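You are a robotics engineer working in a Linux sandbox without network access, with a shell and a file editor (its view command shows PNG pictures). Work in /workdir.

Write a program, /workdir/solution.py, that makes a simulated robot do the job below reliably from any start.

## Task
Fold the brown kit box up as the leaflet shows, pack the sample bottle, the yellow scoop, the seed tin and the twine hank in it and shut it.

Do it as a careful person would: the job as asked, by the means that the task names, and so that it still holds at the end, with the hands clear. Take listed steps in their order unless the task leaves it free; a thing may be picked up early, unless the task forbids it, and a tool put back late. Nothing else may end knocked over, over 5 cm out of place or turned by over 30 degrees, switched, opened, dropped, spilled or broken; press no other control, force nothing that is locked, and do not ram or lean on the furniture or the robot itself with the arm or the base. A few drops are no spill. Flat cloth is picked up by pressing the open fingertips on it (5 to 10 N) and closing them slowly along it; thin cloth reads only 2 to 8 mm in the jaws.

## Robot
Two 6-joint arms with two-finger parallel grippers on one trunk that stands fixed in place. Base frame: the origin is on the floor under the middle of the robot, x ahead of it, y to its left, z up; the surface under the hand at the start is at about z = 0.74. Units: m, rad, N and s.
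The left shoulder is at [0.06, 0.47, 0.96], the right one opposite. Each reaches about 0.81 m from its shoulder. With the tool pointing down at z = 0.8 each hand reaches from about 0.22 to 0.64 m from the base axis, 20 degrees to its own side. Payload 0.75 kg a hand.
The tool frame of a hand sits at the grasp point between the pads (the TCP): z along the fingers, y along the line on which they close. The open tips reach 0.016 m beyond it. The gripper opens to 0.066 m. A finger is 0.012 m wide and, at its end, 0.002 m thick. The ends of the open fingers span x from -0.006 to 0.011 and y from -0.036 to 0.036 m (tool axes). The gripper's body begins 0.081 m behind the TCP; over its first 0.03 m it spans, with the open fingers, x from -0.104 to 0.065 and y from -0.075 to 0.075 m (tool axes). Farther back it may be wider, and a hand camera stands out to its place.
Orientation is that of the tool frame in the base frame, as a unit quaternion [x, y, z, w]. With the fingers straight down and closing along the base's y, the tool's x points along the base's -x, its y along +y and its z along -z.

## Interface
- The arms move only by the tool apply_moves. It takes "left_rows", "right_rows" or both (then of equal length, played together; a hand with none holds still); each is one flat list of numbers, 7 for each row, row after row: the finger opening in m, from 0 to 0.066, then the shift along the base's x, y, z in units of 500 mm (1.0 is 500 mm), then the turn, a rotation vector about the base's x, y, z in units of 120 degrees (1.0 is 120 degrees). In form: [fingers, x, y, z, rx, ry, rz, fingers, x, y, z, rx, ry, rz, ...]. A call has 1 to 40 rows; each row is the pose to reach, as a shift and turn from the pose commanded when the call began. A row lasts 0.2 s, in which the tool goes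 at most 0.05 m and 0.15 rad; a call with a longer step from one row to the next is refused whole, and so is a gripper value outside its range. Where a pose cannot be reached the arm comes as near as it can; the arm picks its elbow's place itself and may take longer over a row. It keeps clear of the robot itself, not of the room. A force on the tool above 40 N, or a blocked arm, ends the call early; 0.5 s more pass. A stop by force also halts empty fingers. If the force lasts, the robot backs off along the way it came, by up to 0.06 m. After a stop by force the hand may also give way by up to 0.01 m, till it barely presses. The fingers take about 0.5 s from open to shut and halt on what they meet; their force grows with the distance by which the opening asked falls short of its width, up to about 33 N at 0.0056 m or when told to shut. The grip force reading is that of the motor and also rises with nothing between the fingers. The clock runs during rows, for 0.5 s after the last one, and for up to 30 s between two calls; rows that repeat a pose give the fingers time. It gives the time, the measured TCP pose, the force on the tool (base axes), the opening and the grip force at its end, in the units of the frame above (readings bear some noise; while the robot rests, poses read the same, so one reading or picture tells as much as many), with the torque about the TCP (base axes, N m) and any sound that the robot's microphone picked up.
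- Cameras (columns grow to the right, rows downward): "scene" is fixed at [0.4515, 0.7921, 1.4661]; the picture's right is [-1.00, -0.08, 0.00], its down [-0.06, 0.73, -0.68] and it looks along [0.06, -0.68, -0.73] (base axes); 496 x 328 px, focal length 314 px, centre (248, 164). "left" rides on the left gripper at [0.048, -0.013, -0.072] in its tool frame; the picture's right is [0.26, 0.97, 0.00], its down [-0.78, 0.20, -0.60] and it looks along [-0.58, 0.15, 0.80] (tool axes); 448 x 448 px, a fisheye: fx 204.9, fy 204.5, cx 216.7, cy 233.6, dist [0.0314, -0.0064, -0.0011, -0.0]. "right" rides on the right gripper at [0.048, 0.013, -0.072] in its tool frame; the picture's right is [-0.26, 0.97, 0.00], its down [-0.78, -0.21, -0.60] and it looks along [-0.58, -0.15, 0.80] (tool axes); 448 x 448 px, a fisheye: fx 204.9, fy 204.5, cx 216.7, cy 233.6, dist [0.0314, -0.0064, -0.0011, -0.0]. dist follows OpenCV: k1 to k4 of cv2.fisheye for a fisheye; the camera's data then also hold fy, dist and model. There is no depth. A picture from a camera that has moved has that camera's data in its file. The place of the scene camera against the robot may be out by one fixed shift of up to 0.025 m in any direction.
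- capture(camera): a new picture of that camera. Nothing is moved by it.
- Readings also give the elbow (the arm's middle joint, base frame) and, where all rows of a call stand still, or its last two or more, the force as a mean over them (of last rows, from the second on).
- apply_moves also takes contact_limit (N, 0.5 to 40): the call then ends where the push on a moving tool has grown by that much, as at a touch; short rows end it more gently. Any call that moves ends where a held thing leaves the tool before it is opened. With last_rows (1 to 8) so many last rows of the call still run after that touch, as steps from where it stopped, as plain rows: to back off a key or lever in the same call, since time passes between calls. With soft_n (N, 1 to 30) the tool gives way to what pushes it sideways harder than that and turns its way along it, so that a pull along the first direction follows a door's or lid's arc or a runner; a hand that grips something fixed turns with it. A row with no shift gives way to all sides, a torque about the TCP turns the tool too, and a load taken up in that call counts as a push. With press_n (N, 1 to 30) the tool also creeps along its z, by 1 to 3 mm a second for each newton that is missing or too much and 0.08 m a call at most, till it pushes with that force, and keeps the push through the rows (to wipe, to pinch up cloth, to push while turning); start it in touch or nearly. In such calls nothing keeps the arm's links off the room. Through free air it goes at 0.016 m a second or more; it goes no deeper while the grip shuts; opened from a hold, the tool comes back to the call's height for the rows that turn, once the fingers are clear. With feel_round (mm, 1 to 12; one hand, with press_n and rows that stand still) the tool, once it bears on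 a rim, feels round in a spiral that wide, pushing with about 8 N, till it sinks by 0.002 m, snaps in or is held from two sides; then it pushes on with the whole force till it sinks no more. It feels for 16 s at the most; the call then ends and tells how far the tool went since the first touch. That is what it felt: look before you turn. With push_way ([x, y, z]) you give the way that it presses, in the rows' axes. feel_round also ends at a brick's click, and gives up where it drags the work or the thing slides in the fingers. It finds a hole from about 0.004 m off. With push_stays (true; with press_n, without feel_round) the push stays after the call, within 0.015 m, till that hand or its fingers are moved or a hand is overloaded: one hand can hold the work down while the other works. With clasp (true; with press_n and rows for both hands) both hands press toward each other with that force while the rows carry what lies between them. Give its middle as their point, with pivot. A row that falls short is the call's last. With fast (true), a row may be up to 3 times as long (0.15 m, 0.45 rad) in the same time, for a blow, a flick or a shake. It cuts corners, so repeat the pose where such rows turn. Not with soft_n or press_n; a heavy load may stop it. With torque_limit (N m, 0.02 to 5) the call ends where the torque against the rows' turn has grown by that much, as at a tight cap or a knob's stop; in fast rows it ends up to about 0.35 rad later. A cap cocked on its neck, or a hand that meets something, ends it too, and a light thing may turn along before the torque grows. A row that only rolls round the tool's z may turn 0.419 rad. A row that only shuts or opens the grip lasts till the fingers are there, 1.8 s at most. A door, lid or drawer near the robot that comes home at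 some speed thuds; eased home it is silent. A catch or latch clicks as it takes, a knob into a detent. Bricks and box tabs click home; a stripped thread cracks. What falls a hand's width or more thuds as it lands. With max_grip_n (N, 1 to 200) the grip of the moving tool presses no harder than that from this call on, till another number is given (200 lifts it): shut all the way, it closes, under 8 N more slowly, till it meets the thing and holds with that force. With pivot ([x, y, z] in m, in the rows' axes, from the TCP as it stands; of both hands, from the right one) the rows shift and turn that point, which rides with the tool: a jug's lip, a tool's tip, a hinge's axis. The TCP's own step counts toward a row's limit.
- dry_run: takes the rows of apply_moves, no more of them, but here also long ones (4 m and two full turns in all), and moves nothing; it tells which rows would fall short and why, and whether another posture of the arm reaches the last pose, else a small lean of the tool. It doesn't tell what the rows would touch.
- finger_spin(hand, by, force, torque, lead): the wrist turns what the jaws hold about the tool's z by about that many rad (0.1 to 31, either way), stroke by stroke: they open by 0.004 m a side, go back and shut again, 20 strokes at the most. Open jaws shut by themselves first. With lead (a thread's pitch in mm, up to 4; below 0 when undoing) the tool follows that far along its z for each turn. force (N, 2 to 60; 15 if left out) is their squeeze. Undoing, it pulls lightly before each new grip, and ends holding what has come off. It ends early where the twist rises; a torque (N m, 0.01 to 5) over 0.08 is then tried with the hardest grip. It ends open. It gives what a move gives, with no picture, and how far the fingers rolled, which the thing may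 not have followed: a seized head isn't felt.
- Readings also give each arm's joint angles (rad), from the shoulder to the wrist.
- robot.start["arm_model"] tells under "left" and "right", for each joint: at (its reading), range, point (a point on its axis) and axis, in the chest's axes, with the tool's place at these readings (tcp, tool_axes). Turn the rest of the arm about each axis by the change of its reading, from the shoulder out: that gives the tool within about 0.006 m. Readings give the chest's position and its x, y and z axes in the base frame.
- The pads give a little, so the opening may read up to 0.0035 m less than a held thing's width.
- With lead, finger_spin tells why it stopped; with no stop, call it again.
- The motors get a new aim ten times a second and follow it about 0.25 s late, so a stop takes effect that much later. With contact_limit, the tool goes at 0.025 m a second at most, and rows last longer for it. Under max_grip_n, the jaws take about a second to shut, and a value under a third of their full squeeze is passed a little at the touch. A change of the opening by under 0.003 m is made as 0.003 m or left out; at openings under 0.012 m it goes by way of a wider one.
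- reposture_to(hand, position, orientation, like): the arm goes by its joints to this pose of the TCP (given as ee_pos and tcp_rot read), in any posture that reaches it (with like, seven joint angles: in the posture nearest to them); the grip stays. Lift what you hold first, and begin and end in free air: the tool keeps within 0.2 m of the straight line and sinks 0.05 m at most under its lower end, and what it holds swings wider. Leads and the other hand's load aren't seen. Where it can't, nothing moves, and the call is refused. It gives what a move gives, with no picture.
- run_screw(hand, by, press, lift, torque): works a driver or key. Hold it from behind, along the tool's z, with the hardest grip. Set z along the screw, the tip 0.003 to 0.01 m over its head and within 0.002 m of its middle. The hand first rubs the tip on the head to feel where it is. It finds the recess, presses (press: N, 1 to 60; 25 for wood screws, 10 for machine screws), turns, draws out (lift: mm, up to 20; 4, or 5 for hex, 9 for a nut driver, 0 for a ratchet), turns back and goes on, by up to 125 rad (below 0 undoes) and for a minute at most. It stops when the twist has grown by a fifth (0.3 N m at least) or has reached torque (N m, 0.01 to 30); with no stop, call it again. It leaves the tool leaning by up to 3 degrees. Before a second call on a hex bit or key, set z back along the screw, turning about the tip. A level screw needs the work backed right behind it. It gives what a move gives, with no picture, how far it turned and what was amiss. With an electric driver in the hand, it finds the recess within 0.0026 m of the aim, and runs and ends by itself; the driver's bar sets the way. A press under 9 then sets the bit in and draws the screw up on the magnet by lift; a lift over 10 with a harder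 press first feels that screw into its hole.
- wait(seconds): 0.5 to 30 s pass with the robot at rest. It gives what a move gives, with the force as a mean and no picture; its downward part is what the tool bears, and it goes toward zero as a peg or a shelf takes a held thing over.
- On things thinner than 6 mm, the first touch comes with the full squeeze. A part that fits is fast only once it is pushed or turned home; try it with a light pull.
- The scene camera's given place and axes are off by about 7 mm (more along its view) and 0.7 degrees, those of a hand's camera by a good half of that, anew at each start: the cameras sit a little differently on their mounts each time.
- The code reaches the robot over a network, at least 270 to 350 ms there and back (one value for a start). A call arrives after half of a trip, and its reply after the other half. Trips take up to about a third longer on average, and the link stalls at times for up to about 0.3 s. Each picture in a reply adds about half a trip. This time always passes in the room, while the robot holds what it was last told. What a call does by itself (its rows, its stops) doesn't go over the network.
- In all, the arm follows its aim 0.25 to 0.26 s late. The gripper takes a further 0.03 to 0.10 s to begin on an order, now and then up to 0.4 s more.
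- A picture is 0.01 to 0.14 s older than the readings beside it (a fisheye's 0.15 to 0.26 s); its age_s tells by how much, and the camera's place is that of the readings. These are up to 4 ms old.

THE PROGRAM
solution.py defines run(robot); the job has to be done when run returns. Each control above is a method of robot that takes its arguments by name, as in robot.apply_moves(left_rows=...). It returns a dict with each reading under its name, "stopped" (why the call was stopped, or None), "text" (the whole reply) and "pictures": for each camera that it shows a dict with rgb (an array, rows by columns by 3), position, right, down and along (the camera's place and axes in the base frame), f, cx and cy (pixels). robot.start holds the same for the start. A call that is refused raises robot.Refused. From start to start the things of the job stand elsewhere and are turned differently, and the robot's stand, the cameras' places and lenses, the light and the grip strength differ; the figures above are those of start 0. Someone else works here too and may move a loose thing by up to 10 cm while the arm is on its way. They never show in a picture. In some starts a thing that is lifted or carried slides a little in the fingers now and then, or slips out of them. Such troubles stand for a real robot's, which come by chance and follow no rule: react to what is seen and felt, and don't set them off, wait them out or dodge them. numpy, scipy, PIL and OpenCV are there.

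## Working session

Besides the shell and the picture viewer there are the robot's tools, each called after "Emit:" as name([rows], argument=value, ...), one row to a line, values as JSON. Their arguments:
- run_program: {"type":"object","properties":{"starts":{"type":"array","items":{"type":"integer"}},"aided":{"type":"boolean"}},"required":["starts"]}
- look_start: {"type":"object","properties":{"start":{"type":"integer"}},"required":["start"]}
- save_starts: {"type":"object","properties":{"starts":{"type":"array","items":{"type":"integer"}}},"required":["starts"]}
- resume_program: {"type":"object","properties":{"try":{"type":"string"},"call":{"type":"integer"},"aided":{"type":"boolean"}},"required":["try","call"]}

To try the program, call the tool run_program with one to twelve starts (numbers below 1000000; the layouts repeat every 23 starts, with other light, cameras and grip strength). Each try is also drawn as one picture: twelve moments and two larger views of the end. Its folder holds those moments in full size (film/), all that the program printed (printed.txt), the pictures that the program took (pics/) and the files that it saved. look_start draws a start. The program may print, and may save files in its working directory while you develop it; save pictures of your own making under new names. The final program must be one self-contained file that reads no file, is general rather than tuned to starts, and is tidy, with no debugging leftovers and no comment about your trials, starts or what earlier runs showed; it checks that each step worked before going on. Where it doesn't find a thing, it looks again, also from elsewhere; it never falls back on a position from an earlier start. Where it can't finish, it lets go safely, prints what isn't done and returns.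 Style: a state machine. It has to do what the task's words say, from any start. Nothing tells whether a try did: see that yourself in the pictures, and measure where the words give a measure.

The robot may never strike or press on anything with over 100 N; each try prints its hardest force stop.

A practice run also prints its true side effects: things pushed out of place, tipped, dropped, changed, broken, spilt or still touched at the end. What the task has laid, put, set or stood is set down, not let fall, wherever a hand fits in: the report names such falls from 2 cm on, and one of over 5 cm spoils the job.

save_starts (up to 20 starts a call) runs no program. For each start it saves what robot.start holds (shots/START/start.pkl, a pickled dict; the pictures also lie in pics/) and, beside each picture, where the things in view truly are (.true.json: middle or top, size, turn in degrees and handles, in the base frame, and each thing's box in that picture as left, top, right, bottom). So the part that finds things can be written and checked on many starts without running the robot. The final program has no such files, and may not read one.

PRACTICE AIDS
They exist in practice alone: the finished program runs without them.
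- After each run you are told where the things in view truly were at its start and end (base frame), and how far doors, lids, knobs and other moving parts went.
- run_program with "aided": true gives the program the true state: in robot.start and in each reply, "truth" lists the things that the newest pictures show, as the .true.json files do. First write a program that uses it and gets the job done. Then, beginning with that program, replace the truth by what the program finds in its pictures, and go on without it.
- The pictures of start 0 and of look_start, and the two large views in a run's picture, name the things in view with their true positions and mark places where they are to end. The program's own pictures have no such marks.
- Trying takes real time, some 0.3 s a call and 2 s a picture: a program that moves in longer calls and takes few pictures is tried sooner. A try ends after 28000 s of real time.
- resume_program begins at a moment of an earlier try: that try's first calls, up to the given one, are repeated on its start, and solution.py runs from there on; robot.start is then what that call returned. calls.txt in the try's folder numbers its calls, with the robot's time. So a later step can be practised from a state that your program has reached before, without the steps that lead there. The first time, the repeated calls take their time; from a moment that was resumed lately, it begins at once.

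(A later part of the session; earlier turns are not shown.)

```bash
cd /workdir; cat dev/lib4.py dev/exp.py
```

```text
import math, pickle, re
import numpy as np
import cv2
from scipy.spatial.transform import Rotation as Rot
from scipy.optimize import least_squares
from scipy.ndimage import map_coordinates,gaussian_filter
np.set_printoptions(precision=4,suppress=True,linewidth=200)
rad=math.radians
def Rx(a): c,s=math.cos(a),math.sin(a);return np.array([[1,0,0],[0,c,-s],[0,s,c]])
def Ry(a): c,s=math.cos(a),math.sin(a);return np.array([[c,0,s],[0,1,0],[-s,0,c]])
def Rz(a): c,s=math.cos(a),math.sin(a);return np.array([[c,-s,0],[s,c,0],[0,0,1]])
def rv(R): return Rot.from_matrix(R).as_rotvec()
def mat(v): return Rot.from_rotvec(v).as_matrix()
DOWN=np.diag([-1.,1.,-1.])
SH={'left':np.array([0.06,0.47,0.96]),'right':np.array([0.06,-0.47,0.96])}
SG={'left':-1,'right':1}
LO=np.array([-3.054,-1.815,0.035,-3.054,-1.832,-3.054]);HI=np.array([3.054,1.2217,3.106,3.054,2.199,3.054])
def fk(h,q):
    s=SG[h];R1=Rz(s*q[0]);R2=R1@Ry(q[1]);R3=R2@Ry(q[2]);R=R3@Rz(s*q[3])@Ry(q[4])@Rz(s*q[5])
    e=SH[h]+R2@[0.0596,0,0.3];w=e+R3@[0,0,0.3]
    return w+R@[0,0,0.1997],R
def ik(h,p,R,near=None):
    s=SG[h];w=np.asarray(p)-0.1997*R[:,2]-SH[h]
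    a1=math.atan2(w[1],w[0]);r=math.hypot(w[0],w[1]);D=math.hypot(r,w[2]);L1=0.30586
    c=(L1*L1+D*D-0.09)/(2*L1*D)
    if abs(c)>1: return None
    u=math.atan2(r,w[2])-math.acos(c);psi=math.atan2(r-L1*math.sin(u),w[2]-L1*math.cos(u))
    M=(Rz(a1)@Ry(psi)).T@R
    q5=math.acos(max(-1,min(1,M[2,2])));a4=math.atan2(M[1,2],M[0,2]);a6=math.atan2(M[2,1],-M[2,0])
    q=np.array([s*a1,u-0.1961,psi-u+0.1961,s*a4,q5,s*a6])
    if near is not None:
        best=None
        for c in (q,q*[1,1,1,1,-1,1]+[0,0,0,math.pi,0,math.pi]):
            c=near+(c-near+math.pi)%(2*math.pi)-math.pi
            if best is None or abs(c-near).sum()<abs(best-near).sum(): best=c
        q=best
    return q
KJ=np.array([105,127,225,45,88,10.]);DEAD=np.array([2.8,18.6,7,2.7,3.7,3])/1000;FRIC=np.array([.25,2.32,1.6,.09,.32,.03])
def jac(h,q):
    s=SG[h];R2=Rz(s*q[0])@Ry(q[1]);R3=R2@Ry(q[2]);R4=R3@Rz(s*q[3]);Z=(R4@Ry(q[4]))[:,2]
    e=R2@[0.0596,0,0.3];w=e+R3[:,2]*0.3;p=w+Z*0.1997;ax=np.array([[0,0,s],R2[:,1],R2[:,1],s*R3[:,2],R4[:,1],s*Z])
    return np.r_[np.cross(ax,[p,p,p-e,p-w,p-w,p-w]).T,ax.T]
def sag(h,q):
    a,b=math.sin(q[1]),math.sin(q[1]+q[2]);return -1.4*jac(h,q)[2]/KJ+[0,0.017*a+0.0133*b,0.004*b,0,0,0]
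def bias(q):
    a,b=math.sin(q[1]),math.sin(q[1]+q[2]);return np.array([0,-.66*a-.55*b,-.29*b,0,0,0])
LOGF=open('out.txt','w') if __name__!='__main__' else None
DETF=open('det.txt','w') if __name__!='__main__' else None
def det(*a): print(*a,file=DETF,flush=True)
def log(*a):
    det(*a)
    print(*a,file=LOGF,flush=True)
class Stop(Exception): pass
class Arm:
    def __init__(s,h):
        s.h=h;s.mid=np.zeros(6);s.w=np.zeros(6);s.s=np.zeros(6);s.still=np.zeros(6);s.lost=True
        s.dp=np.zeros(3);s.D=np.eye(3);s.g=0.066
class Bot:
    def __init__(s,robot,state=None):
        s.r=robot;s.pinned=None;s.last=robot.start;s.log=[];s.texts=[];s.calls=[];s.T={};s.A={h:Arm(h) for h in SH}
        for h,a in s.A.items(): s.resync(h);a.g=s.last[h+'_gripper_width']
        s.upd(robot.start);s.trk=Tracker();s.seen={}
    def upd(s,r):
        for t in r.get('truth',[]) or []: s.T[t['name'].replace('brown kit box ','')]=t
    def qm(s,h):
        q=np.array(s.last[h+'_joint angles'])[[0,1,3,4,5,6]]
        return ik(h,s.last[h+'_ee_pos'],fk(h,q)[1],q)
    def meas(s,h):
        return np.array(s.last[h+'_ee_pos']),fk(h,np.array(s.last[h+'_joint angles'])[[0,1,3,4,5,6]])[1]
    def true(s,h):
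        a=s.A[h];p,R=s.meas(h);return p+a.dp,a.D@R
    def read(s,h): return np.array(s.last.get(h+'_mean force',s.last[h+'_contact_force']))
    def felt(s,h,sign=None):
        q=s.qm(h);return s.read(h)+(np.linalg.inv(jac(h,q).T)@(FRIC*(s.A[h].s if sign is None else sign)+bias(q)))[:3]
    def guess(s,h):
        q=s.qm(h);F=s.read(h);M=np.array(s.last[h+'_moment'])-np.cross(0.1997*fk(h,q)[1][:,2],F)
        return fk(h,q-sag(h,q)-(jac(h,q).T@np.r_[F,M]+bias(q))/KJ)
    def resync(s,h):
        a=s.A[h];q=s.qm(h);a.cmd=s.guess(h);a.q=q;a.pose=s.true(h);a.s=np.zeros(6);a.w=np.zeros(6);a.lost=True
    def repost(s,h,p,R):
        a=s.A[h];q=ik(h,p-a.dp,a.D.T@R);c=fk(h,q-sag(h,q))
        s.last=s.r.reposture_to(hand=h,position=[float(x) for x in c[0]],orientation=[float(x) for x in Rot.from_matrix(c[1]).as_quat()],like=[float(x) for x in np.insert(q,2,0)])
        a.cmd=c;a.q=q;a.pose=(np.array(p,float),R);a.s=np.zeros(6);a.mid[:]=0;a.lost=False
    def expand(s,h,wps,v,w):
        a=s.A[h];p,R=a.pose;g=a.g;out=[];W=a.w
        for wp in wps:
            p1=p if wp[0] is None else np.asarray(wp[0],float);R1=R if wp[1] is None else wp[1];g1=g if len(wp)<3 or wp[2] is None else wp[2]
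            d=rv(R1@R.T);n=max(1,math.ceil(np.linalg.norm(p1-p)/v-1e-6),math.ceil(np.linalg.norm(d)/w-1e-6),wp[3] if len(wp)>3 else 1)
            W1=wp[4] if len(wp)>4 else W if wp[0] is None else np.zeros(6)
            for i in range(1,n+1): out.append((p+(p1-p)*i/n,mat(d*i/n)@R,g+(g1-g)*i/n,W+(W1-W)*i/n))
            p,R,g,W=p1,R1,g1,W1
        return out
    def move(s,v=0.024,w=0.11,opts={},adapt=False,go_on=True,**hs):
        seq={h:s.expand(h,x,v,w) for h,x in hs.items()};n=max(len(x) for x in seq.values());aims={};plan={}
        for h,x in seq.items():
            x+=[x[-1]]*(n-len(x));a=s.A[h];q=a.q;plan[h]=[]
            for p,R,g,W in x:
                q=ik(h,p-a.dp,a.D.T@R,q)
                if q is None or (q>HI).any() or (q<LO).any() or abs(q[4])<0.2: raise RuntimeError(f'unreachable {h} {p} {q}')
                plan[h].append(q)
        for h,x in seq.items():
            a=s.A[h];aims[h]=[]
            for q,(p,R,g,W) in zip(plan[h],x):
                dq=q-a.q;a.still=np.where(abs(dq)<0.0005,a.still+1,0);a.s=np.clip(a.s+dq/0.002,-1,1)
                if np.linalg.norm(W[:3])>1: a.s=np.where(a.still>1,a.s*0.3,a.s)
                a.q=q;aims[h].append(fk(h,q-a.mid-sag(h,q)+DEAD*a.s+jac(h,q).T@W/KJ)+(g,))
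            a.pose=x[-1][:2];a.g=x[-1][2];a.w=x[-1][3]
        i=0;rows={h:[] for h in seq};prev={h:s.A[h].cmd for h in seq}
        for k in range(n):
            m=max(max(np.linalg.norm(aims[h][k][0]-prev[h][0])/0.048,np.linalg.norm(rv(aims[h][k][1]@prev[h][1].T))/0.145) for h in seq);m=max(1,math.ceil(m))
            for h in seq:
                p,R,g=aims[h][k];p0,R0=prev[h][:2];d=rv(R@R0.T)
                rows[h]+=[(p0+(p-p0)*j/m,mat(d*j/m)@R0,g) for j in range(1,m+1)];prev[h]=aims[h][k]
        n=len(next(iter(rows.values())))
        while i<n:
            k=min(n,i+40)
            for h,x in rows.items():
                for j in range(i,k):
                    if np.linalg.norm(rv(x[j][1]@s.A[h].cmd[1].T))>2.6: k=j;break
            arg={}
            for h,x in rows.items():
                p0,R0=s.A[h].cmd;r=[]
                for p,R,g in x[i:k]: r+=[min(0.066,max(0.,float(g)))]+list(map(float,(p-p0)/0.5))+list(map(float,rv(R@R0.T)/rad(120)))
                arg[h+'_rows']=r
            s.last=s.r.apply_moves(**arg,**opts)
            for h,x in rows.items(): s.A[h].cmd=x[k-1][:2]
            for l in s.last['text'].split('\n'):
                if not l.startswith(('clock','left_','right_','chest','left joints','right joints','stops so')): (det if 'held thing' in l else log)('  !',l[11:70] if l.startswith('stopped') else l[:150],k-i)
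            if s.last['stopped']:
                keep={h:(s.A[h].pose,s.A[h].q,s.A[h].w) for h in seq}
                for h in seq: s.resync(h)
                if not('held thing' in s.last['text'] and go_on):
                    det(s.last['text'].split('\n')[0:2],[l for l in s.last['text'].split('\n') if 'stopped' in l or 'contact' in l])
                    if s.pinned and 'right' not in seq:
                        s.resync('right');w=s.pinned;s.pinned=None;s.move(right=[w[:3]+(3,w[4]),(None,None,None,2)]);s.pinned=w;det('repinned',s.read('right'))
                    return False
                for h in seq: s.A[h].pose,s.A[h].q,s.A[h].w=keep[h]
                j=int(re.search(r'stopped in row (\d+)',s.last['text']).group(1));i=min(i+j,n-1)
                while max(max(np.linalg.norm(rows[h][i][0]-s.A[h].cmd[0])/0.048,np.linalg.norm(rv(rows[h][i][1]@s.A[h].cmd[1].T))/0.145) for h in seq)>1:
                    for h in seq: (p,R,g),(p0,R0)=rows[h][i],s.A[h].cmd;rows[h].insert(i,((p+p0)/2,mat(rv(R@R0.T)/2)@R0,g))
                    n+=1
                continue
            i=k
            for h in seq:
                a=s.A[h];p,R=s.guess(h);m=s.meas(h);off=np.linalg.norm(p-a.cmd[0])*1000,np.linalg.norm(rv(R@a.cmd[1].T))*1000
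                s.texts.append((s.last['clock'],h,np.round(off),np.round([np.linalg.norm(m[0]-a.cmd[0])*1000,np.linalg.norm(rv(m[1]@a.cmd[1].T))*1000]),s.last['text']))
        for h in seq:
            a=s.A[h];e=s.qm(h)-a.q
            s.calls.append(dict(h=h,q=a.q.copy(),e=e,s=a.s.copy(),aim=a.q-a.mid+DEAD*a.s,adapt=adapt,F=s.last.get(h+'_mean force')))
            if adapt: a.mid=0.5*a.mid+0.5*(a.mid+e)*(1 if a.lost else 0.7)
        return True
    def cap(s,c,tag=''):
        r=s.r.capture(camera=c);s.texts.append((r.get('clock'),c,None,None,r['text']));s.upd(r);pic=r['pictures'][c]
        s.log.append(dict(cam=c,tag=tag,pic=pic,truth=r.get('truth'),last={k:v for k,v in s.last.items() if k not in('pictures','truth','text')}))
        return pic
    def save(s): pickle.dump(s.log,open('log.pkl','wb'));pickle.dump(s.calls,open('calls.pkl','wb'));pickle.dump(s.texts,open('texts.pkl','wb'))
    def st(s,h,tag=''):
        p,R=s.true(h);c,C=s.A[h].pose
        log(tag,h[0],'z',p[2].round(4),'err',((p-c)*1000).round(1),np.degrees(rv(R@C.T)).round(1),'F',np.array(s.last.get(h+'_mean force',s.last[h+'_contact_force'])).round(0),'g',s.last[h+'_gripper_width'],s.last[h+'_grasp_force'])
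    def angles(s):
        b=s.T['brown kit box']
        log('   box',b['centre'],b['yaw'],b['tilt'],{''.join(x[0] for x in n.split()):t['now'] for n,t in s.T.items() if 'now' in t and abs(t['now'])>0.5})
    def frame(s):
        c,R=s.trk.box();return c/1000,R
def project(pic,P,pose=None):
    C=np.array([pic['right'],pic['down'],pic['along']]);o=pic['position']
    if pose is not None: o,C=pose[0],pose[1].T
    X=(np.asarray(P)-o)@C.T
    if 'dist' in pic:
        r=np.hypot(X[...,0],X[...,1]);th=np.arctan2(r,X[...,2]);k=pic['dist'];t2=th*th
        s=th*(1+t2*(k[0]+t2*(k[1]+t2*(k[2]+t2*k[3]))))/np.maximum(r,1e-9)
        return np.stack([pic['f']*X[...,0]*s+pic['cx'],pic['fy']*X[...,1]*s+pic['cy']],-1)
    return np.stack([pic['f']*X[...,0]/X[...,2]+pic['cx'],pic['f']*X[...,1]/X[...,2]+pic['cy']],-1)
FINGER=np.array([[[1.4,-59.8,16],[9.8,-33,16],[-0.4,-33,16],[-36.4,-46.1,16]],[[1.7,68.9,16],[9.8,33,16],[-0.4,33,16],[-32.1,53.8,16]]])/1000
def mountfit(B,h,pic):
    p,R=B.meas(h);o=R.T@(pic['position']-p);C=R.T@np.array([pic['right'],pic['down'],pic['along']]).T
    P=[];N=[];F=[];sg=np.array([1,-SG[h],1]);half=B.last[h+'_gripper_width']/2
    for f in (0,1):
        m=FINGER[f]*sg;m[:,1]-=np.sign(m[1,1])*(0.033-half);cen=m.mean(0)
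        for a,b,ts in ((m[1],m[0],np.arange(1.5,12,1)),(m[1],m[2],np.arange(2,8.5,0.6)),(m[2],m[3],np.arange(2,14,1.2))):
            d=(b-a)/np.linalg.norm(b-a);n=np.array([d[1],-d[0],0]);n*=np.sign(n@(a-cen))
            for t in ts: P.append(a+d*t/1000);N.append(n);F.append(d)
    P=np.array(P);N=np.array(N);F=np.array(F);S=pic['rgb'].astype(float).sum(2);I=gaussian_filter(np.log(S+30),0.6);S=gaussian_filter(S,0.5)
    pr=lambda X,d:project(pic,X,(o+d,C));u=pr(P,0);t=pr(P+F*5e-4,0)-u;n=np.c_[t[:,1],-t[:,0]];n/=np.linalg.norm(n,axis=1)[:,None];n*=np.sign((n*(pr(P+N*5e-4,0)-u)).sum(1))[:,None]
    g=lambda I,q:map_coordinates(I,[q[...,1],q[...,0]],order=1)
    a=np.arange(-9,9.1,1.0)/1000;ds=np.stack(np.meshgrid(a,a,a*1.6),-1).reshape(-1,3)@C.T;u=project(pic,P-ds[:,None],(o,C))
    sc=np.clip(g(I,u+2.5*n)-g(I,u-2.5*n),-.5,.7).mean(1)+np.clip(g(I,u+n)-g(I,u-n),-.5,.7).mean(1);d=ds[sc.argmax()]
    for i in range(3):
        s=np.arange(-3,3.01,.25);u=pr(P,d);w=np.maximum(np.gradient(g(S,u[:,None]+n[:,None]*s[:,None]),axis=1),0)**2+1e-9;E=u+n*((w*s).sum(1)/w.sum(1))[:,None]
        r=least_squares(lambda x:((pr(P,x/1000)-E)*n).sum(1),d*1000,loss='cauchy',f_scale=0.5);d=r.x/1000
    B.A[h].mount=d;det('mount',h,(d*1000).round(1),sc.max().round(2),np.median(abs(r.fun)).round(2))
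class Crease:
    def __init__(s,c,Rb,at,out,cam):
        s.o=c+Rb@np.array([at[0],at[1],0])/1000;s.ex=Rb@np.array([out[0],out[1],0.]);s.xt=Rb@np.array([cam[0],cam[1],0.])
    def pose(s,x,z,tilt,g,gc=None,side=-1,N=0,n=1,T=0,on=None):
        t=rad(tilt);Z=s.ex*math.sin(t)-np.array([0,0,math.cos(t)]);u=s.ex*math.cos(t)+np.array([0,0,math.sin(t)])
        R=np.array([s.xt,np.cross(Z,s.xt),Z]).T
        arm=(side*u*g/2+16*Z+4.7*s.xt)/1000;F=np.array([0,0,-N])-T*s.ex
        return s.o+(s.ex*x+np.array([0,0,z]))/1000-arm,R,(g if gc is None else gc)/1000,n,np.r_[F,np.cross(arm if on is None else arm+(on-side)*u*g/2000,F)]
    def tips(s,B,h):
        p,R=B.true(h);g=B.last[h+'_gripper_width'];out=[]
        for k in (1,-1):
            t=p+R@[0.0047,k*g/2,0.016]-s.o;out.append([round(float(t@s.ex*1000),1),round(float(t[2]*1000),1)])
        return sorted(out)
    def tilt(s,B,h):
        Z=B.true(h)[1][:,2];return math.degrees(math.atan2(Z@s.ex,-Z[2]))

HOLD=(None,None,None,2)
def grip(B,h): return round(B.last[h+'_gripper_width']*1000,1),B.last[h+'_grasp_force']
def short(n): return n[:2]+n[-1] if n[-1] in 'LR' else n[:3]
def look(B,h,tag='',aid=True):
    pic=B.cap(h,str(tag));a=B.A[h];T=B.trk;p,R=B.meas(h)
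    if not hasattr(a,'mount'): mountfit(B,h,pic)
    if h in B.seen:
        p0,R0=B.seen[h];d=np.linalg.norm(p-p0)/0.05+np.linalg.norm(rv(R@R0.T))/0.3;T.loosen(HAND[h],np.array([1,1,1,.5,.5,.5])*min(0.5+d,3))
    B.seen[h]=(p,R);b=B.T['brown kit box'];t=1+b['tilt']
    for i,v,sd in ((0,b['centre'][0]*1000,1),(1,b['centre'][1]*1000,1),(5,b['yaw'],.5)): T.set(i,v,sd)
    T.set(2,b['centre'][2]*1000-1.5 if b['centre'][2]>0.7425 else 740,.2 if b['centre'][2]<0.7425 else 1);T.set(3,0,b['tilt']+.1);T.set(4,0,b['tilt']+.1)
    for n,w in TRUTH.items():
        if w in B.T: T.set(n,B.T[w]['now'],.5)
    v=View(pic,p,R,a.mount);q=T.update([(h,v)]);B.log[-1].update(x=T.x.copy(),mount=a.mount,pR=(p,R))
    old=(a.dp,a.D);a.dp,a.D=T.hand(h);a.pose=(a.pose[0]+a.dp-old[0],a.D@old[1].T@a.pose[1])
    return q
def state(B):
    b=B.T['brown kit box']
    return f"box {int(b['centre'][0]*1000)},{int(b['centre'][1]*1000)},{int(b['centre'][2]*1000)-741} {int(b['yaw'])} t{b['tilt']} "+' '.join(f"{short(n)}={B.T[w]['now']}" for n,w in TRUTH.items() if w in B.T and abs(B.T[w]['now'])>0.9 and (B.T[w]['now']!=B.said.get(n) or 0)) + (B.said.update({n:B.T[w]['now'] for n,w in TRUTH.items() if w in B.T}) or '')
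def rep(B,h,K,tag,cal=False):
    if cal: q=look(B,h,tag)
    else: B.cap(h,str(tag))
    (det if tag in('top','drag') else log)(tag,K.tips(B,h) if K else '',force(B,h,K),'g',*grip(B,h),state(B),(q[0],round(q[1],2)) if cal else '')
def crease(B,at,out,cam):
    return Crease(*B.frame(),at,out,cam)
def run(robot):
    B=Bot(robot);B.said={}
    try: job(B)
    except Exception:
        import traceback;log(traceback.format_exc()[-500:])
    B.save()
def straddle(K,L,a,th,beta,sq=0,N=0,n=1,side=-1):
    t,b=rad(th),rad(beta);e=(L-a)*math.sin(b)-3*math.cos(b);g=(L-a)*math.cos(b)+3*math.sin(b)-0.05*e
    x,z=a*math.cos(t)-1.5*math.sin(t),1.5+a*math.sin(t)+1.5*math.cos(t)
    if side>0: return K.pose(x+g*math.cos(t-b),z+g*math.sin(t-b),th-beta,g-sq,side=1,n=n)
    return K.pose(x,z,th-beta,g,g-sq,N=N,n=n)

FLAPS={'sideR':((101.5,0),(1,0),43.5),'sideL':((-101.5,0),(-1,0),43.5),'inner':((0,-109.5),(0,-1),46.5),'flap':((0,232.5),(0,1),35),'wingR':((96.6,185),(1,0),33.4),'wingL':((-96.6,185),(-1,0),33.4)}
def angle(B,n): return B.T[TRUTH[n]]['now']+(B.T[TRUTH['top']]['now'] if n=='inner' else 0)
def pick_cam(B,h,at,out,poses):
    best=None
    for s in (1,-1):
        cam=(-out[1]*s,out[0]*s);K=crease(B,at,out,cam);q=B.A[h].q;cost=0
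        for a in poses:
            q1=ik(h,*K.pose(*a)[:2])
            if q1 is None or (q1>HI-.08).any() or (q1<LO+.08).any() or q1[4]<0.3: cost=1e9;break
            cost+=abs(q1-q).max()+0.5*abs(q1[5]);q=q1
        if best is None or cost<best[0]: best=(cost,cam)
    return best[1] if best[0]<1e8 else None
def travel(B,h,p,R,g):
    a=B.A[h];z=max(p[2],a.pose[0][2],0.825)
    if a.lost: B.move(**{h:[(np.r_[a.pose[0][:2],z],None)]});B.repost(h,np.r_[p[:2],z],R)
    q0=ik(h,np.r_[a.pose[0][:2],z]-a.dp,a.D.T@a.pose[1],a.q);q1=ik(h,np.r_[p[:2],z]-a.dp,a.D.T@R)
    n=max(1,int(abs(q1-q0).max()/0.3));way=[(np.r_[a.pose[0][:2],z],None)]
    for i in range(1,n+1):
        P,Q=fk(h,q0+(q1-q0)*i/n);way.append((np.r_[(P+a.dp)[:2],z],a.D@Q,g))
    B.move(v=0.045,w=0.14,adapt=True,**{h:way+[(p,R,g),HOLD]})
def bite(L,d,th,e):
    x=L*math.cos(rad(th))+d+1.5*math.sin(rad(th));y=L*math.sin(rad(th))-1.5-1.5*math.cos(rad(th));r=math.hypot(x,y)
    return math.degrees(math.atan2(y,x)-math.asin(e/r)),math.sqrt(r*r-e*e)
def force(B,h,K=None):
    F=B.felt(h)
    if K: F=[F@K.ex,F@K.xt,F[2]]
    return f'{np.linalg.norm(B.read(h)):.0f}:'+','.join(f'{x:.0f}' for x in F)
def lever(B,h,name,cam,N=14,top=54):
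    at,out,L=FLAPS[name];K=crease(B,at,out,cam)
    travel(B,h,*K.pose(L+3,20,-2,66,side=1)[:3]);look(B,h,'hover');K=crease(B,at,out,cam);th0=angle(B,name)
    if th0>19: return th0
    xe=L*math.cos(rad(th0))+1.5*math.sin(rad(th0));d=66-xe-2.5;t=-2.0;e=max(0,L*math.sin(rad(th0))-0.7)
    B.move(v=0.008,**{h:[K.pose(-d,10,t,66),K.pose(-d,3,t,66),K.pose(-d,3,t,66,N=N,T=1,n=3),HOLD]});t0=K.tilt(B,h)
    look(B,h,'down');K=crease(B,at,out,cam);tp=K.tips(B,h);t1=K.tilt(B,h);K.o=K.o+[0,0,(tp[0][1]-3)/1000]
    r=K.o[:2]-SH[h][:2];psi=math.degrees(math.acos(unit(r)@K.ex[:2]));d=-tp[0][0];g=66-max(0,tp[1][0]-xe-2.5);ps=[]
    for i in range(4):
        g-=5.3 if i==0 else 3.1
        B.move(**{h:[K.pose(-d,3,t,B.A[h].g*1000,N=N,T=2,n=2),K.pose(-d,3,t,d+xe,g,N=N,T=2),HOLD]});w,f=grip(B,h);ps.append((w,f,round(K.tilt(B,h),1)));d=min(d,w-xe+1)
        if f>6: break
        t+=0.5
    out=[];off=t+2.6-0.6;th=th0
    if f>4:
        for stop in (th0+15,top):
            way=[]
            while th<stop:
                th+=2.5 if stop<top else 4;t,gc=bite(L,d,th,e)
                if gc-g<(3.4 if th<th0+4 else 4.4): g-=3.1;d-=0.3
                way.append(K.pose(-d,3,t+off,gc,g,N=N,T=min(7,2+(th-th0))))
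            ok=B.move(**{h:way+[HOLD]});B.cap(h);out.append((round(angle(B,name)),grip(B,h)[1],force(B,h)))
            if grip(B,h)[1]<2 or not ok: break
    t=K.tilt(B,h);w=grip(B,h)[0]
    B.move(**{h:[K.pose(-d,3,t,w,w+3,N=3,n=2),K.pose(-d,5,t,min(w+8,66),n=2),K.pose(-d,20,max(t-10,0),66,n=2),K.pose(-d,45,0,66),HOLD]});look(B,h,'free')
    log(f'{name} psi{psi:.0f} r{np.linalg.norm(r):.2f} from {th0:.1f} t {t0:.1f}/{t1:.1f}',tp,ps,out,'->',round(angle(B,name),1));return angle(B,name)
def W(B,p): c,Rb=B.frame();return c+Rb@np.array(p,float)/1000
def drag(B,h,at,to):
  for i in range(2):
    c,Rb=B.frame();d=np.r_[np.array(to)-c[:2],0]
    if np.linalg.norm(d)<0.014: return
    cam=pick_cam(B,h,at,(1,0),[(0,3,0,40)]);K=crease(B,at,(1,0),cam)
    travel(B,h,*K.pose(0,15,0,40,side=0)[:3]);a=[K.pose(0,3,0,40,side=0),K.pose(0,3,0,40,side=0,N=6,n=2)];K.o=K.o+d+unit(d)*0.008
    B.move(v=0.016,**{h:a+[K.pose(0,3,0,40,side=0,N=6),HOLD]});det('   lag',K.tips(B,h));K.o=K.o-unit(d)*0.008
    B.move(**{h:[K.pose(0,3,0,40,side=0,n=2),K.pose(0,60,0,66,side=0),HOLD]});rep(B,h,None,'drag',1)
def twist(B,h,name,cam,tilt=54,N=2):
    at,out,L=FLAPS[name];K=crease(B,at,out,cam);th=angle(B,name);t0=max(th-48,-25);be=th-t0;xe=L*math.cos(rad(th))+1
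    a=L-27
    while 1.5+a*math.sin(rad(th))+1.5+((L-a)*math.cos(rad(be))+2)*math.sin(rad(t0))<2.5: a+=0.5
    travel(B,h,*K.pose(xe+5,L*math.sin(rad(th))+8,t0,40,side=1)[:3]);look(B,h,'above');K=crease(B,at,out,cam);a2=max(a,L-23)
    way=[K.pose(xe+3,4,t0,40,side=1),straddle(K,L,a,th,be,-12,side=1),straddle(K,L,a,th,be,n=2)]+[straddle(K,L,a+1,th+k,be) for k in (10,20,30)]
    B.move(v=0.009,**{h:way+[HOLD]});rep(B,h,K,'   in')
    way=[straddle(K,L,a2,t+b,b,sq,N=N) for t,b,sq in ((t0+35,58,1),(t0+39,66,2),(t0+43,74,3),(t0+49,82,4),(36,88,6),(tilt,90,8))]
    B.move(w=0.09,**{h:way+[HOLD]});rep(B,h,K,'   twist')
    B.move(w=0.12,**{h:[straddle(K,L,a2,t+90,90,8,N=1) for t in (40,25,10)]+[K.pose(0,a2+2,0,20,side=0,n=2),K.pose(0,70,0,40,side=0),HOLD]});rep(B,h,None,'   free',1)
def two(B,I,O,sign,N=0,gc=None,n=1):
    """Tips at I and O (box mm)."""
    I,O=W(B,I),W(B,O);g=np.linalg.norm(O-I);y=(O-I)/g;Z=unit(-UP+y*y[2]);y=y*sign;R=np.array([np.cross(y,Z),y,Z]).T
    p=(I+O)/2-R@[0.0047,0,0.016];F=np.array([0,0,-N])
    return p,R,g if gc is None else gc/1000,n,np.r_[F,np.cross(I-p,F)]
def ear(B,h,sx,sy,N=10):
    P=np.array([24,29.]);loc=lambda q,z:(sx*(101.5-q[0]),sy*(63.3-q[1]),z)
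    path=[(-21,-14),(-9,-20),(6,-22),(20,-14),(28,-2),(31,12),(29.5,22.5)];best=None
    for sign in (1,-1):
        qs=[ik(h,*two(B,loc(P,3),loc(q,6),sign)[:2]) for q in path]
        if any(q is None for q in qs): continue
        cost=max(abs(q[5]) for q in qs)+10*max(abs(a-b).max()>2 for a,b in zip(qs,qs[1:]))
        if best is None or cost<best[0]: best=(cost,sign)
    sign=best[1];pose=lambda q,z,up=0,**k:two(B,loc(P,3+up),loc(q,z+up),sign,**k)
    travel(B,h,*pose(path[0],7,52)[:3]);rep(B,h,None,'ear',1)
    zs=[3+np.linalg.norm(P-q)*0.07 for q in path]
    B.move(v=0.012,**{h:[pose(path[0],7,52),pose(path[0],7),pose(path[0],7,N=N,n=2)]+[pose(q,z,N=N,n=2) for q,z in zip(path[1:5],zs[1:])]+[HOLD]});rep(B,h,None,'   90')
    B.move(**{h:[pose(q,z,N=N,n=2) for q,z in zip(path[5:],zs[5:])]+[pose(path[-1],zs[-1],N=N,gc=2,n=2),HOLD]});rep(B,h,None,'   in')
    B.move(**{h:[pose(path[5],zs[5],N=N,n=2),pose(path[4],zs[4],N=N,n=2),pose(path[3],zs[3],N=4,n=2),pose(path[3],zs[3],3,n=2),pose(path[3],zs[3],60),HOLD]});rep(B,h,None,'   free',1)
def raise_flap(B,h,name,**k):
    at,out,L=FLAPS[name];cam=pick_cam(B,h,at,out,[(-20,30,0,66),(-20,3,45,60),(15,10,-20,20),(-15,15,54,5)])
    for i in range(4):
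        if lever(B,h,name,cam)>19: break
    twist(B,h,name,cam,**k)
def wake(B,h='left'):
    B.cap('scene');B.repost('right',np.array([0.35,-0.3,0.95]),DOWN);B.repost(h,np.array([0.42,0.25,0.93]),DOWN);rep(B,h,None,'top',1)
```

```bash
cd /workdir; cat dev/g1.py dev/g3.py dev/g4.py dev/g5.py; cat fk/base.py fk/t6.py fk/t5.py; cat mk.sh last.sh
```

```text
def slanted(p,tilt,N=0,up=0,g=0.03,n=1,turn=0):
    """The right hand leaning toward its shoulder, its tips on p."""
    u=Rz(rad(turn))@unit((p-SH['right'])*[1,1,0]);t=rad(tilt);Z=u*math.sin(t)-UP*math.cos(t);X=-u*math.cos(t)-UP*math.sin(t);R=np.array([X,np.cross(Z,X),Z]).T
    arm=R@[0.0098,0,0.016];F=np.array([0,0,-N]);return p+UP*up-arm,R,g,n,np.r_[F,np.cross(arm,F)]
def pin(B,at,N=20,tilt=38):
    h='right';p=W(B,at);B.repost(h,*slanted(p,tilt,up=0.07)[:2]);B.move(right=[slanted(p,tilt,up=0.04),HOLD]);q=look(B,h,'pin');p=W(B,at)
    B.move(v=0.012,right=[slanted(p,tilt,up=0.04),slanted(p,tilt),slanted(p,tilt,N,n=4),(None,None,None,3)]);B.pinned=slanted(p,tilt,N);log('pin',q,((B.true(h)[0]-B.A[h].pose[0])*1000).round(),force(B,h),f'r{np.linalg.norm((p-SH[h])[:2]):.2f}');return p
def unpin(B,p,tilt=38):
    B.pinned=None;B.move(right=[slanted(p,tilt,n=4),slanted(p,tilt,up=0.09),HOLD])
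def rolled(K,F,A,T0,s,t,N=0,sq=0,up=0,n=1,T=0):
    I=np.array([0,1.5])+43*dirn(F)+7*dirn(F+T0)+s*dirn(F+A)+1.5*dirn(F+A-90);g=(1.5-dirn(F-90)@(I-[0,1.5]))/(dirn(F-90)@dirn(t))
    return K.pose(I[0],I[1]+up,t,min(g,66),min(max(g-sq,0),66),N=N,n=n,T=T)
def push(K,u,z,t,g,H=0,n=1):
    p,R,g,n,w=K.pose(u,z,t,g,side=1,n=n);F=-K.ex*H;return p,R,g,n,np.r_[F,np.cross(K.o+K.ex*u/1000+UP*z/1000-p,F)]
def roll_over(B,h='left'):
    at,out,_=SPOTS['front'];cam=pick_cam(B,h,at,out,[(-10,75,0,60),(-25,45,-20,40),(-8,14,0,10)]);K=crease(B,at,out,cam);F=angle(B,'front');S=Flap(B,'front');T0=min(S.rest[0],90);A=sum(S.rest)
    x=S.outline(F)[:,0].max();travel(B,h,*push(K,x+7,88,0,66)[:3]);look(B,h,'roll');K=crease(B,at,out,cam);B.said={};log('roll',state(B))
    arc=[push(K,S.outline(f)[:,0].max(),43*math.sin(rad(f))-10,0,66,np.interp(f,[F,F+15],[1,6])) for f in np.linspace(F,86,6)];T1=lambda a:max(T0,np.interp(a,[140,180],[5,85]))
    for tag,way in (('0',[push(K,x+7,43*math.sin(rad(F))-10,0,66)]+arc),('a',[push(K,4,33,-33,66,6),rolled(K,87,A,T0,34,-30,0,0,up=2,n=3,T=6)]),
        ('b',[rolled(K,88,100,T1(100),34,-20,4,0,n=3,T=5),rolled(K,89,125,T1(125),33,-10,9,1,n=4,T=4)]),('c',[rolled(K,90,150,T1(150),33,-3,8,3,n=4,T=2)]),('d',[rolled(K,90,178,T1(178),32,3,6,6,n=5,T=1)]),('e',[rolled(K,90,180,90,32,3,10,10,n=3)])):
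        ok=B.move(v=0.008,**{h:way+[HOLD]});rep(B,h,K,tag)
        if not ok: break
    p,R=B.true(h);g=grip(B,h)[0]/1000+0.016;B.move(**{h:[(p,R,min(g,0.066),4),(p+UP*0.06,R),HOLD]});rep(B,h,None,'free',1);B.cap('scene')
def place(B,to,yaw):
    for i in range(3):
        y0=B.trk.x[5];d=(yaw-y0+180)%360-180
        if abs(d)<6 and abs(complex(*B.frame()[0][:2])-to)<0.015: return
        for c,a in [(to,y0+d),(to,y0+d-360*np.sign(d))]+[(complex(x,y),y0+e/2) for e in (d,d-360*np.sign(d)) for x in (0.44,0.40,0.48) for y in (0.36,0.32,0.40)]:
            plan=carry_plan(B,c,a)
            if plan: break
        carry(B,*plan)
def job(B):
    h='left';wake(B);c,Rb=B.frame();sides=sorted(('sideR','sideL'),key=lambda n:-max(ease(complex(x,c[1]),B.trk.x[5],n)-abs(x-c[0])*3 for x in np.arange(0.35,0.5,0.01)))
    for i,n in enumerate(sides):
        arrange(B,[n],i>0)
        if not do_fold(B,n): return
    place(B,0.45+0.37j,155);log(state(B),B.last['clock']);p=pin(B,(0,222,3));ear(B,'fearR');ear(B,'fearL')
    if do_fold(B,'inner') and do_fold(B,'front'): roll_over(B)
    unpin(B,p)
def outer(K,O,t,g,H=0,V=0,gc=None,n=1,at=1):
    p,R,g_,n,w=K.pose(O[0],O[1],t,g,gc,side=1,n=n);F=-K.ex*H-UP*V;q=np.array(O)-(1-at)*g*dirn(t)
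    return p,R,g_,n,np.r_[F,np.cross(K.o+K.ex*q[0]/1000+UP*q[1]/1000-p,F)]
def chain(F,T,I,s):
    ridge=np.array([0,1.5])+43*dirn(F)+7*dirn(F+T);return ridge+s*dirn(F+T+I)+1.5*dirn(F+T+I-90)
def roll(B,h='left'):
    at,out,_=SPOTS['front'];cam=pick_cam(B,h,at,out,[(-10,75,0,60),(-25,45,-50,40),(-8,14,0,10)]);K=crease(B,at,out,cam);F=angle(B,'front');T0=angle(B,'top');S=Flap(B,'front')
    x=S.outline(F)[:,0].max();travel(B,h,*outer(K,(x+8,90),0,66)[:3]);look(B,h,'roll');K=crease(B,at,out,cam);B.said={};log('roll',state(B));H,V=7,2.5
    def go(tag,way,**k):
        ok=B.move(**k,**{h:way});rep(B,h,K,f'{tag} H{H:.0f} V{V:.0f}')
        if not ok: raise Stop(tag)
    def fix(tag,O,t,g,at=1,gc=None,n=1):
        nonlocal H,V
        H+=np.clip(0.45*(87-angle(B,'front')),-3,3);m=K.tips(B,h)[1];V+=np.clip(0.5*(m[1]-O[1]),-4,4);go(tag,[outer(K,O,t,g,H,V,gc,at=at,n=n)])
    try:
        B.move(**{h:[outer(K,(x+8,22),0,66)]})
        go('up',[outer(K,(x,22),0,66,0,0),outer(K,(3,36),0,66,H,V,n=8)],v=0.008);fix(' ',(3,36),0,66)
        go('tilt',[outer(K,(3,37),-50,66,H,V)]);fix(' ',(3,37),-50,66)
        go('over',[outer(K,(3,37),-50,40,H,V,n=3)])
        for A,zo,s,sq,dv,dh,at in ((90,37,32,0,4,-3,.5),(115,33,32,0,4,-1,.2),(140,25,32,3,0,1,.2),(160,18,32,6,-2,1,.3),(180,13,32,10,-2,0,.5)):
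            T1=max(T0,np.interp(A,[120,180],[15,90]));I=chain(89,T1,A-T1,s);O=np.array([2.2,zo]);d=O-I;g=np.linalg.norm(d);t=math.degrees(math.atan2(d[1],d[0]));H+=dh;V+=dv
            go(A,[outer(K,O,t,g,H,V,g-sq,at=at,n=3)],v=0.008);fix(' ',O,t,g,at,g-sq)
    except Stop: pass
    return K,(O,t,g,H,V)
def job(B):
    h='left';B.cap('scene');p,R=B.true(h);B.repost(h,np.array([0.45,0.36,0.92]),R);rep(B,h,None,'top',1)
    pp=pin(B,(0,250,3),N=13);K,_=roll(B)
    p,R=B.true(h);g=grip(B,h)[0]/1000+0.016;B.move(**{h:[(p,R,min(g,0.066),4),(p+UP*0.06,R),HOLD]});rep(B,h,None,'free',1);B.cap('scene')
def flatten(B,name,Ns=(12,18,24),h='left',N=12):
    S=Flap(B,name);at,out=S.at,S.out;cam=pick_cam(B,h,at,out,[(-40,30,0,66),(-40,3,30,50),(-42,3,50,30)]);K=crease(B,at,out,cam);th0=angle(B,name);t0=B.last['clock']
    D=min(63.3-S.outline(th0)[:,0].max(),43);travel(B,h,*K.pose(-D,58,FLAT,66)[:3]);look(B,h,'hover');K=crease(B,at,out,cam)
    B.move(v=0.012,**{h:[K.pose(-D,3,FLAT,66),K.pose(-D,3,FLAT,66,N=N,n=2),HOLD]});look(B,h,'down');K=crease(B,at,out,cam);tp=K.tips(B,h);d=-tp[0][0];K.o=K.o+[0,0,(tp[0][1]-3)/1000]
    up=[]
    for th in np.linspace(th0-3,135,12):
        t=min(FLAT+(th-th0+3)*0.9,46);G=S.gap(d,th,t);up.append((t,G,th))
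    B.move(**{h:[K.pose(-d,3,t,G,G-2.5*min(1,(th-th0+3)/40),N=N,T=np.interp(th,[th0,135],[1,3])) for t,G,th in up]+[HOLD]});rep(B,h,K,f' d{d:.0f} 135')
    O=np.array([-d,3])+G0*dirn(46) if (G0:=up[-1][1]) else 0;a=(O-[0,1.5])@dirn(135);g=G0-2.5
    def press(th,P,n=1):
        O=np.array([0,1.5])+a*dirn(th)+1.5*dirn(th-90);f=dirn((180-th)/2)*P
        return outer(K,O,math.degrees(math.asin((O[1]-np.interp(th,[135,145],[3,6]))/G0)),g,f[1],f[0],n=n)
    ths=np.linspace(135,168,len(Ns)+1)[1:]
    for th,P in zip(np.maximum(ths,150),Ns):
        ok=B.move(w=0.09,**{h:[press(th,P,4),HOLD]});rep(B,h,K,f' {th:.0f} P{P}')
        if not ok: break
    B.move(w=0.09,**{h:[press(155,9,3),press(145,6,2),K.pose(-d,3,46,G0,g,N=8,T=2,n=2)]+[K.pose(-d,3,t,G,G-1,N=8,T=1) for t,G,th in up[::-1] if th>80]+[K.pose(-d,4,5,62,n=2),K.pose(-d,60,0,62),HOLD]});look(B,h,'free')
    log(name,f'a{a:.0f} =',state(B),f'in {B.last["clock"]-t0:.0f}s')
def job(B):
    h='left';B.cap('scene');p,R=B.true(h);B.repost(h,np.array([0.45,0.36,0.92]),R);rep(B,h,None,'top',1);log(state(B))
    flatten(B,'sideR',(10,14,18,22,26));flatten(B,'sideL',(12,18,22))
def poke(B,p,lean,X,n=1,g=0):
    """Shut tips at p (box mm), the tool's top leaning by the vector lean (degrees, box axes), its x near X."""
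    c,Rb=B.frame();a=np.linalg.norm(lean);Z=-Rb@np.r_[unit(np.array(lean,float))*math.sin(rad(a)),math.cos(rad(a))];x=unit(X-Z*(X@Z));R=np.array([x,np.cross(Z,x),Z]).T
    return c+Rb@np.array(p,float)/1000-R@[0.0047,0,0.016],R,g,n
def best_roll(B,h,make):
    best=None
    for a in range(0,360,90):
        X=B.frame()[1]@np.r_[dirn(a),0];q=B.A[h].q;cost=0
        for w in make(X):
            q1=ik(h,*w[:2])
            if q1 is None or (q1>HI-.08).any() or (q1<LO+.08).any() or q1[4]<0.25: cost=1e9;break
            cost+=abs(q1-q).max();q=q1
        if best is None or cost<best[0]: best=(cost,X)
    return best[1] if best[0]<1e8 else None
def ear2(B,name,top=158,h='left'):
    sx,sy=np.sign(SPOTS[name][0]);t0=B.last['clock'];line=name
    def at(a,s,g,up=0,n=1):
        c,Rb=B.frame();along=np.array([-sx*math.sin(rad(a)),sy*math.cos(rad(a)),0]);X=s*Rb@along;R=np.array([X,np.cross(-UP,X),-UP]).T
        lean=38/math.tan(rad(np.interp(a,[a0,70],[b0,89])))
        return c+Rb@(np.array([sx*(101.5+lean),sy*63.3,29+up])+along*30)/1000-R@[0.0047,0,0.016],R,g/1000,n
    for stroke in range(3):
        a0=angle(B,name);b0=angle(B,'side'+name[-1])
        if a0>80: break
        def reach(s):
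            q=ik(h,*at(a0,s,0)[:2]);return -99 if abs(q[5])>3 else min(top,a0+math.degrees(3-q[5]*np.sign(ik(h,*at(a0+5,s,0)[:2],q)[5]-q[5])))
        s=max((1,-1),key=reach);end=reach(s)
        travel(B,h,*at(a0,s,26,35)[:3]);look(B,h,'ear');a0=angle(B,name);low=0.58*end-3
        B.move(v=0.016,opts=dict(max_grip_n=12),**{h:[at(a0,s,26,35),at(a0,s,26),at(a0,s,0,n=2),(None,None,None,3)]});w=grip(B,h)
        B.move(w=0.14,**{h:[at(a,s,0) for a in np.linspace(a0,end,int((end-a0)/8)+2)]+[HOLD]});B.cap(h,name);line+=f' {a0:.0f}>{angle(B,name):.0f}/{end:.0f} side {angle(B,"side"+name[-1]):.0f} {w} {force(B,h)}'
        B.move(w=0.14,opts=dict(max_grip_n=200),**{h:[at(a,s,0) for a in np.linspace(end,low,int((end-low)/8)+2)]+[at(low,s,20,n=3),at(low,s,20,35),HOLD]});look(B,h,'free')
    log(line,'=',state(B),f'in {B.last["clock"]-t0:.0f}s')
def front(B):
    if do_fold(B,'inner',TT=9,N=13) and do_fold(B,'front',N=13,TT=9):
        roll(B);p,R=B.true('left');g=grip(B,'left')[0]/1000+0.016;B.move(left=[(p,R,min(g,0.066),4),(p+UP*0.06,R),HOLD]);rep(B,'left',None,'free',1)
def job(B):
    h='left';B.cap('scene');p,R=B.true(h);B.repost(h,np.array([0.45,0.36,0.92]),R);rep(B,h,None,'top',1);log(state(B))
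    pin(B,(0,250,3),N=13);front(B)
import os,sys,time
os.chdir('/workdir/fk')
def load(*files):
    G={'__name__':'x'}
    for f in ('lib4','trk')+files+('fake',): exec(compile(open(f'/workdir/dev/{f}.py').read(),f,'exec'),G)
    G['look']=G['fake_look'];G['LOGF']=sys.stdout;return {k:v for k,v in G.items() if not k.startswith('__')}
from base import *
globals().update(load('exp','f4','g1','g3','g4','g5'));G=do_fold.__globals__;G['DETF']=sys.stdout;G['LOGF']=open(os.devnull,'w')
R=Fake(c=(0.44,0.343),yaw=156,sets={'side':83,'side+':4,'fear':85,'bear':-20},k=dict(inner=float(sys.argv[1])));B=Bot(R);B.said={};look(B,'left');pin(B,(0,250,3),N=13);do_fold(B,'inner',TT=9,N=13);B.said={};print(state(B))
from base import *
globals().update(load('exp','f4','g1','g3','g4','g5'));G=do_fold.__globals__;G['DETF']=open('det.txt','w')
R=Fake(c=(0.44,0.343),yaw=156,sets={'side':83,'side+':4,'fear':85,'bear':-20},k=dict(inner=0.85));B=Bot(R);B.said={};job(B);print(R.clicked,R.d.time)
cat "$@" > /workdir/solution.py
for d in $(ls -dt /workdir/runs/*/ | head -${2:-1} | tac); do echo "== $d"; cat $d/out.txt | cut -c1-${1:-200} | sed 's/\], \[/|/; s/tips //; s/\[\[/[/; s/\]\]/]/; s/\. / /g; s/, /,/g'; done; date +%T
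```

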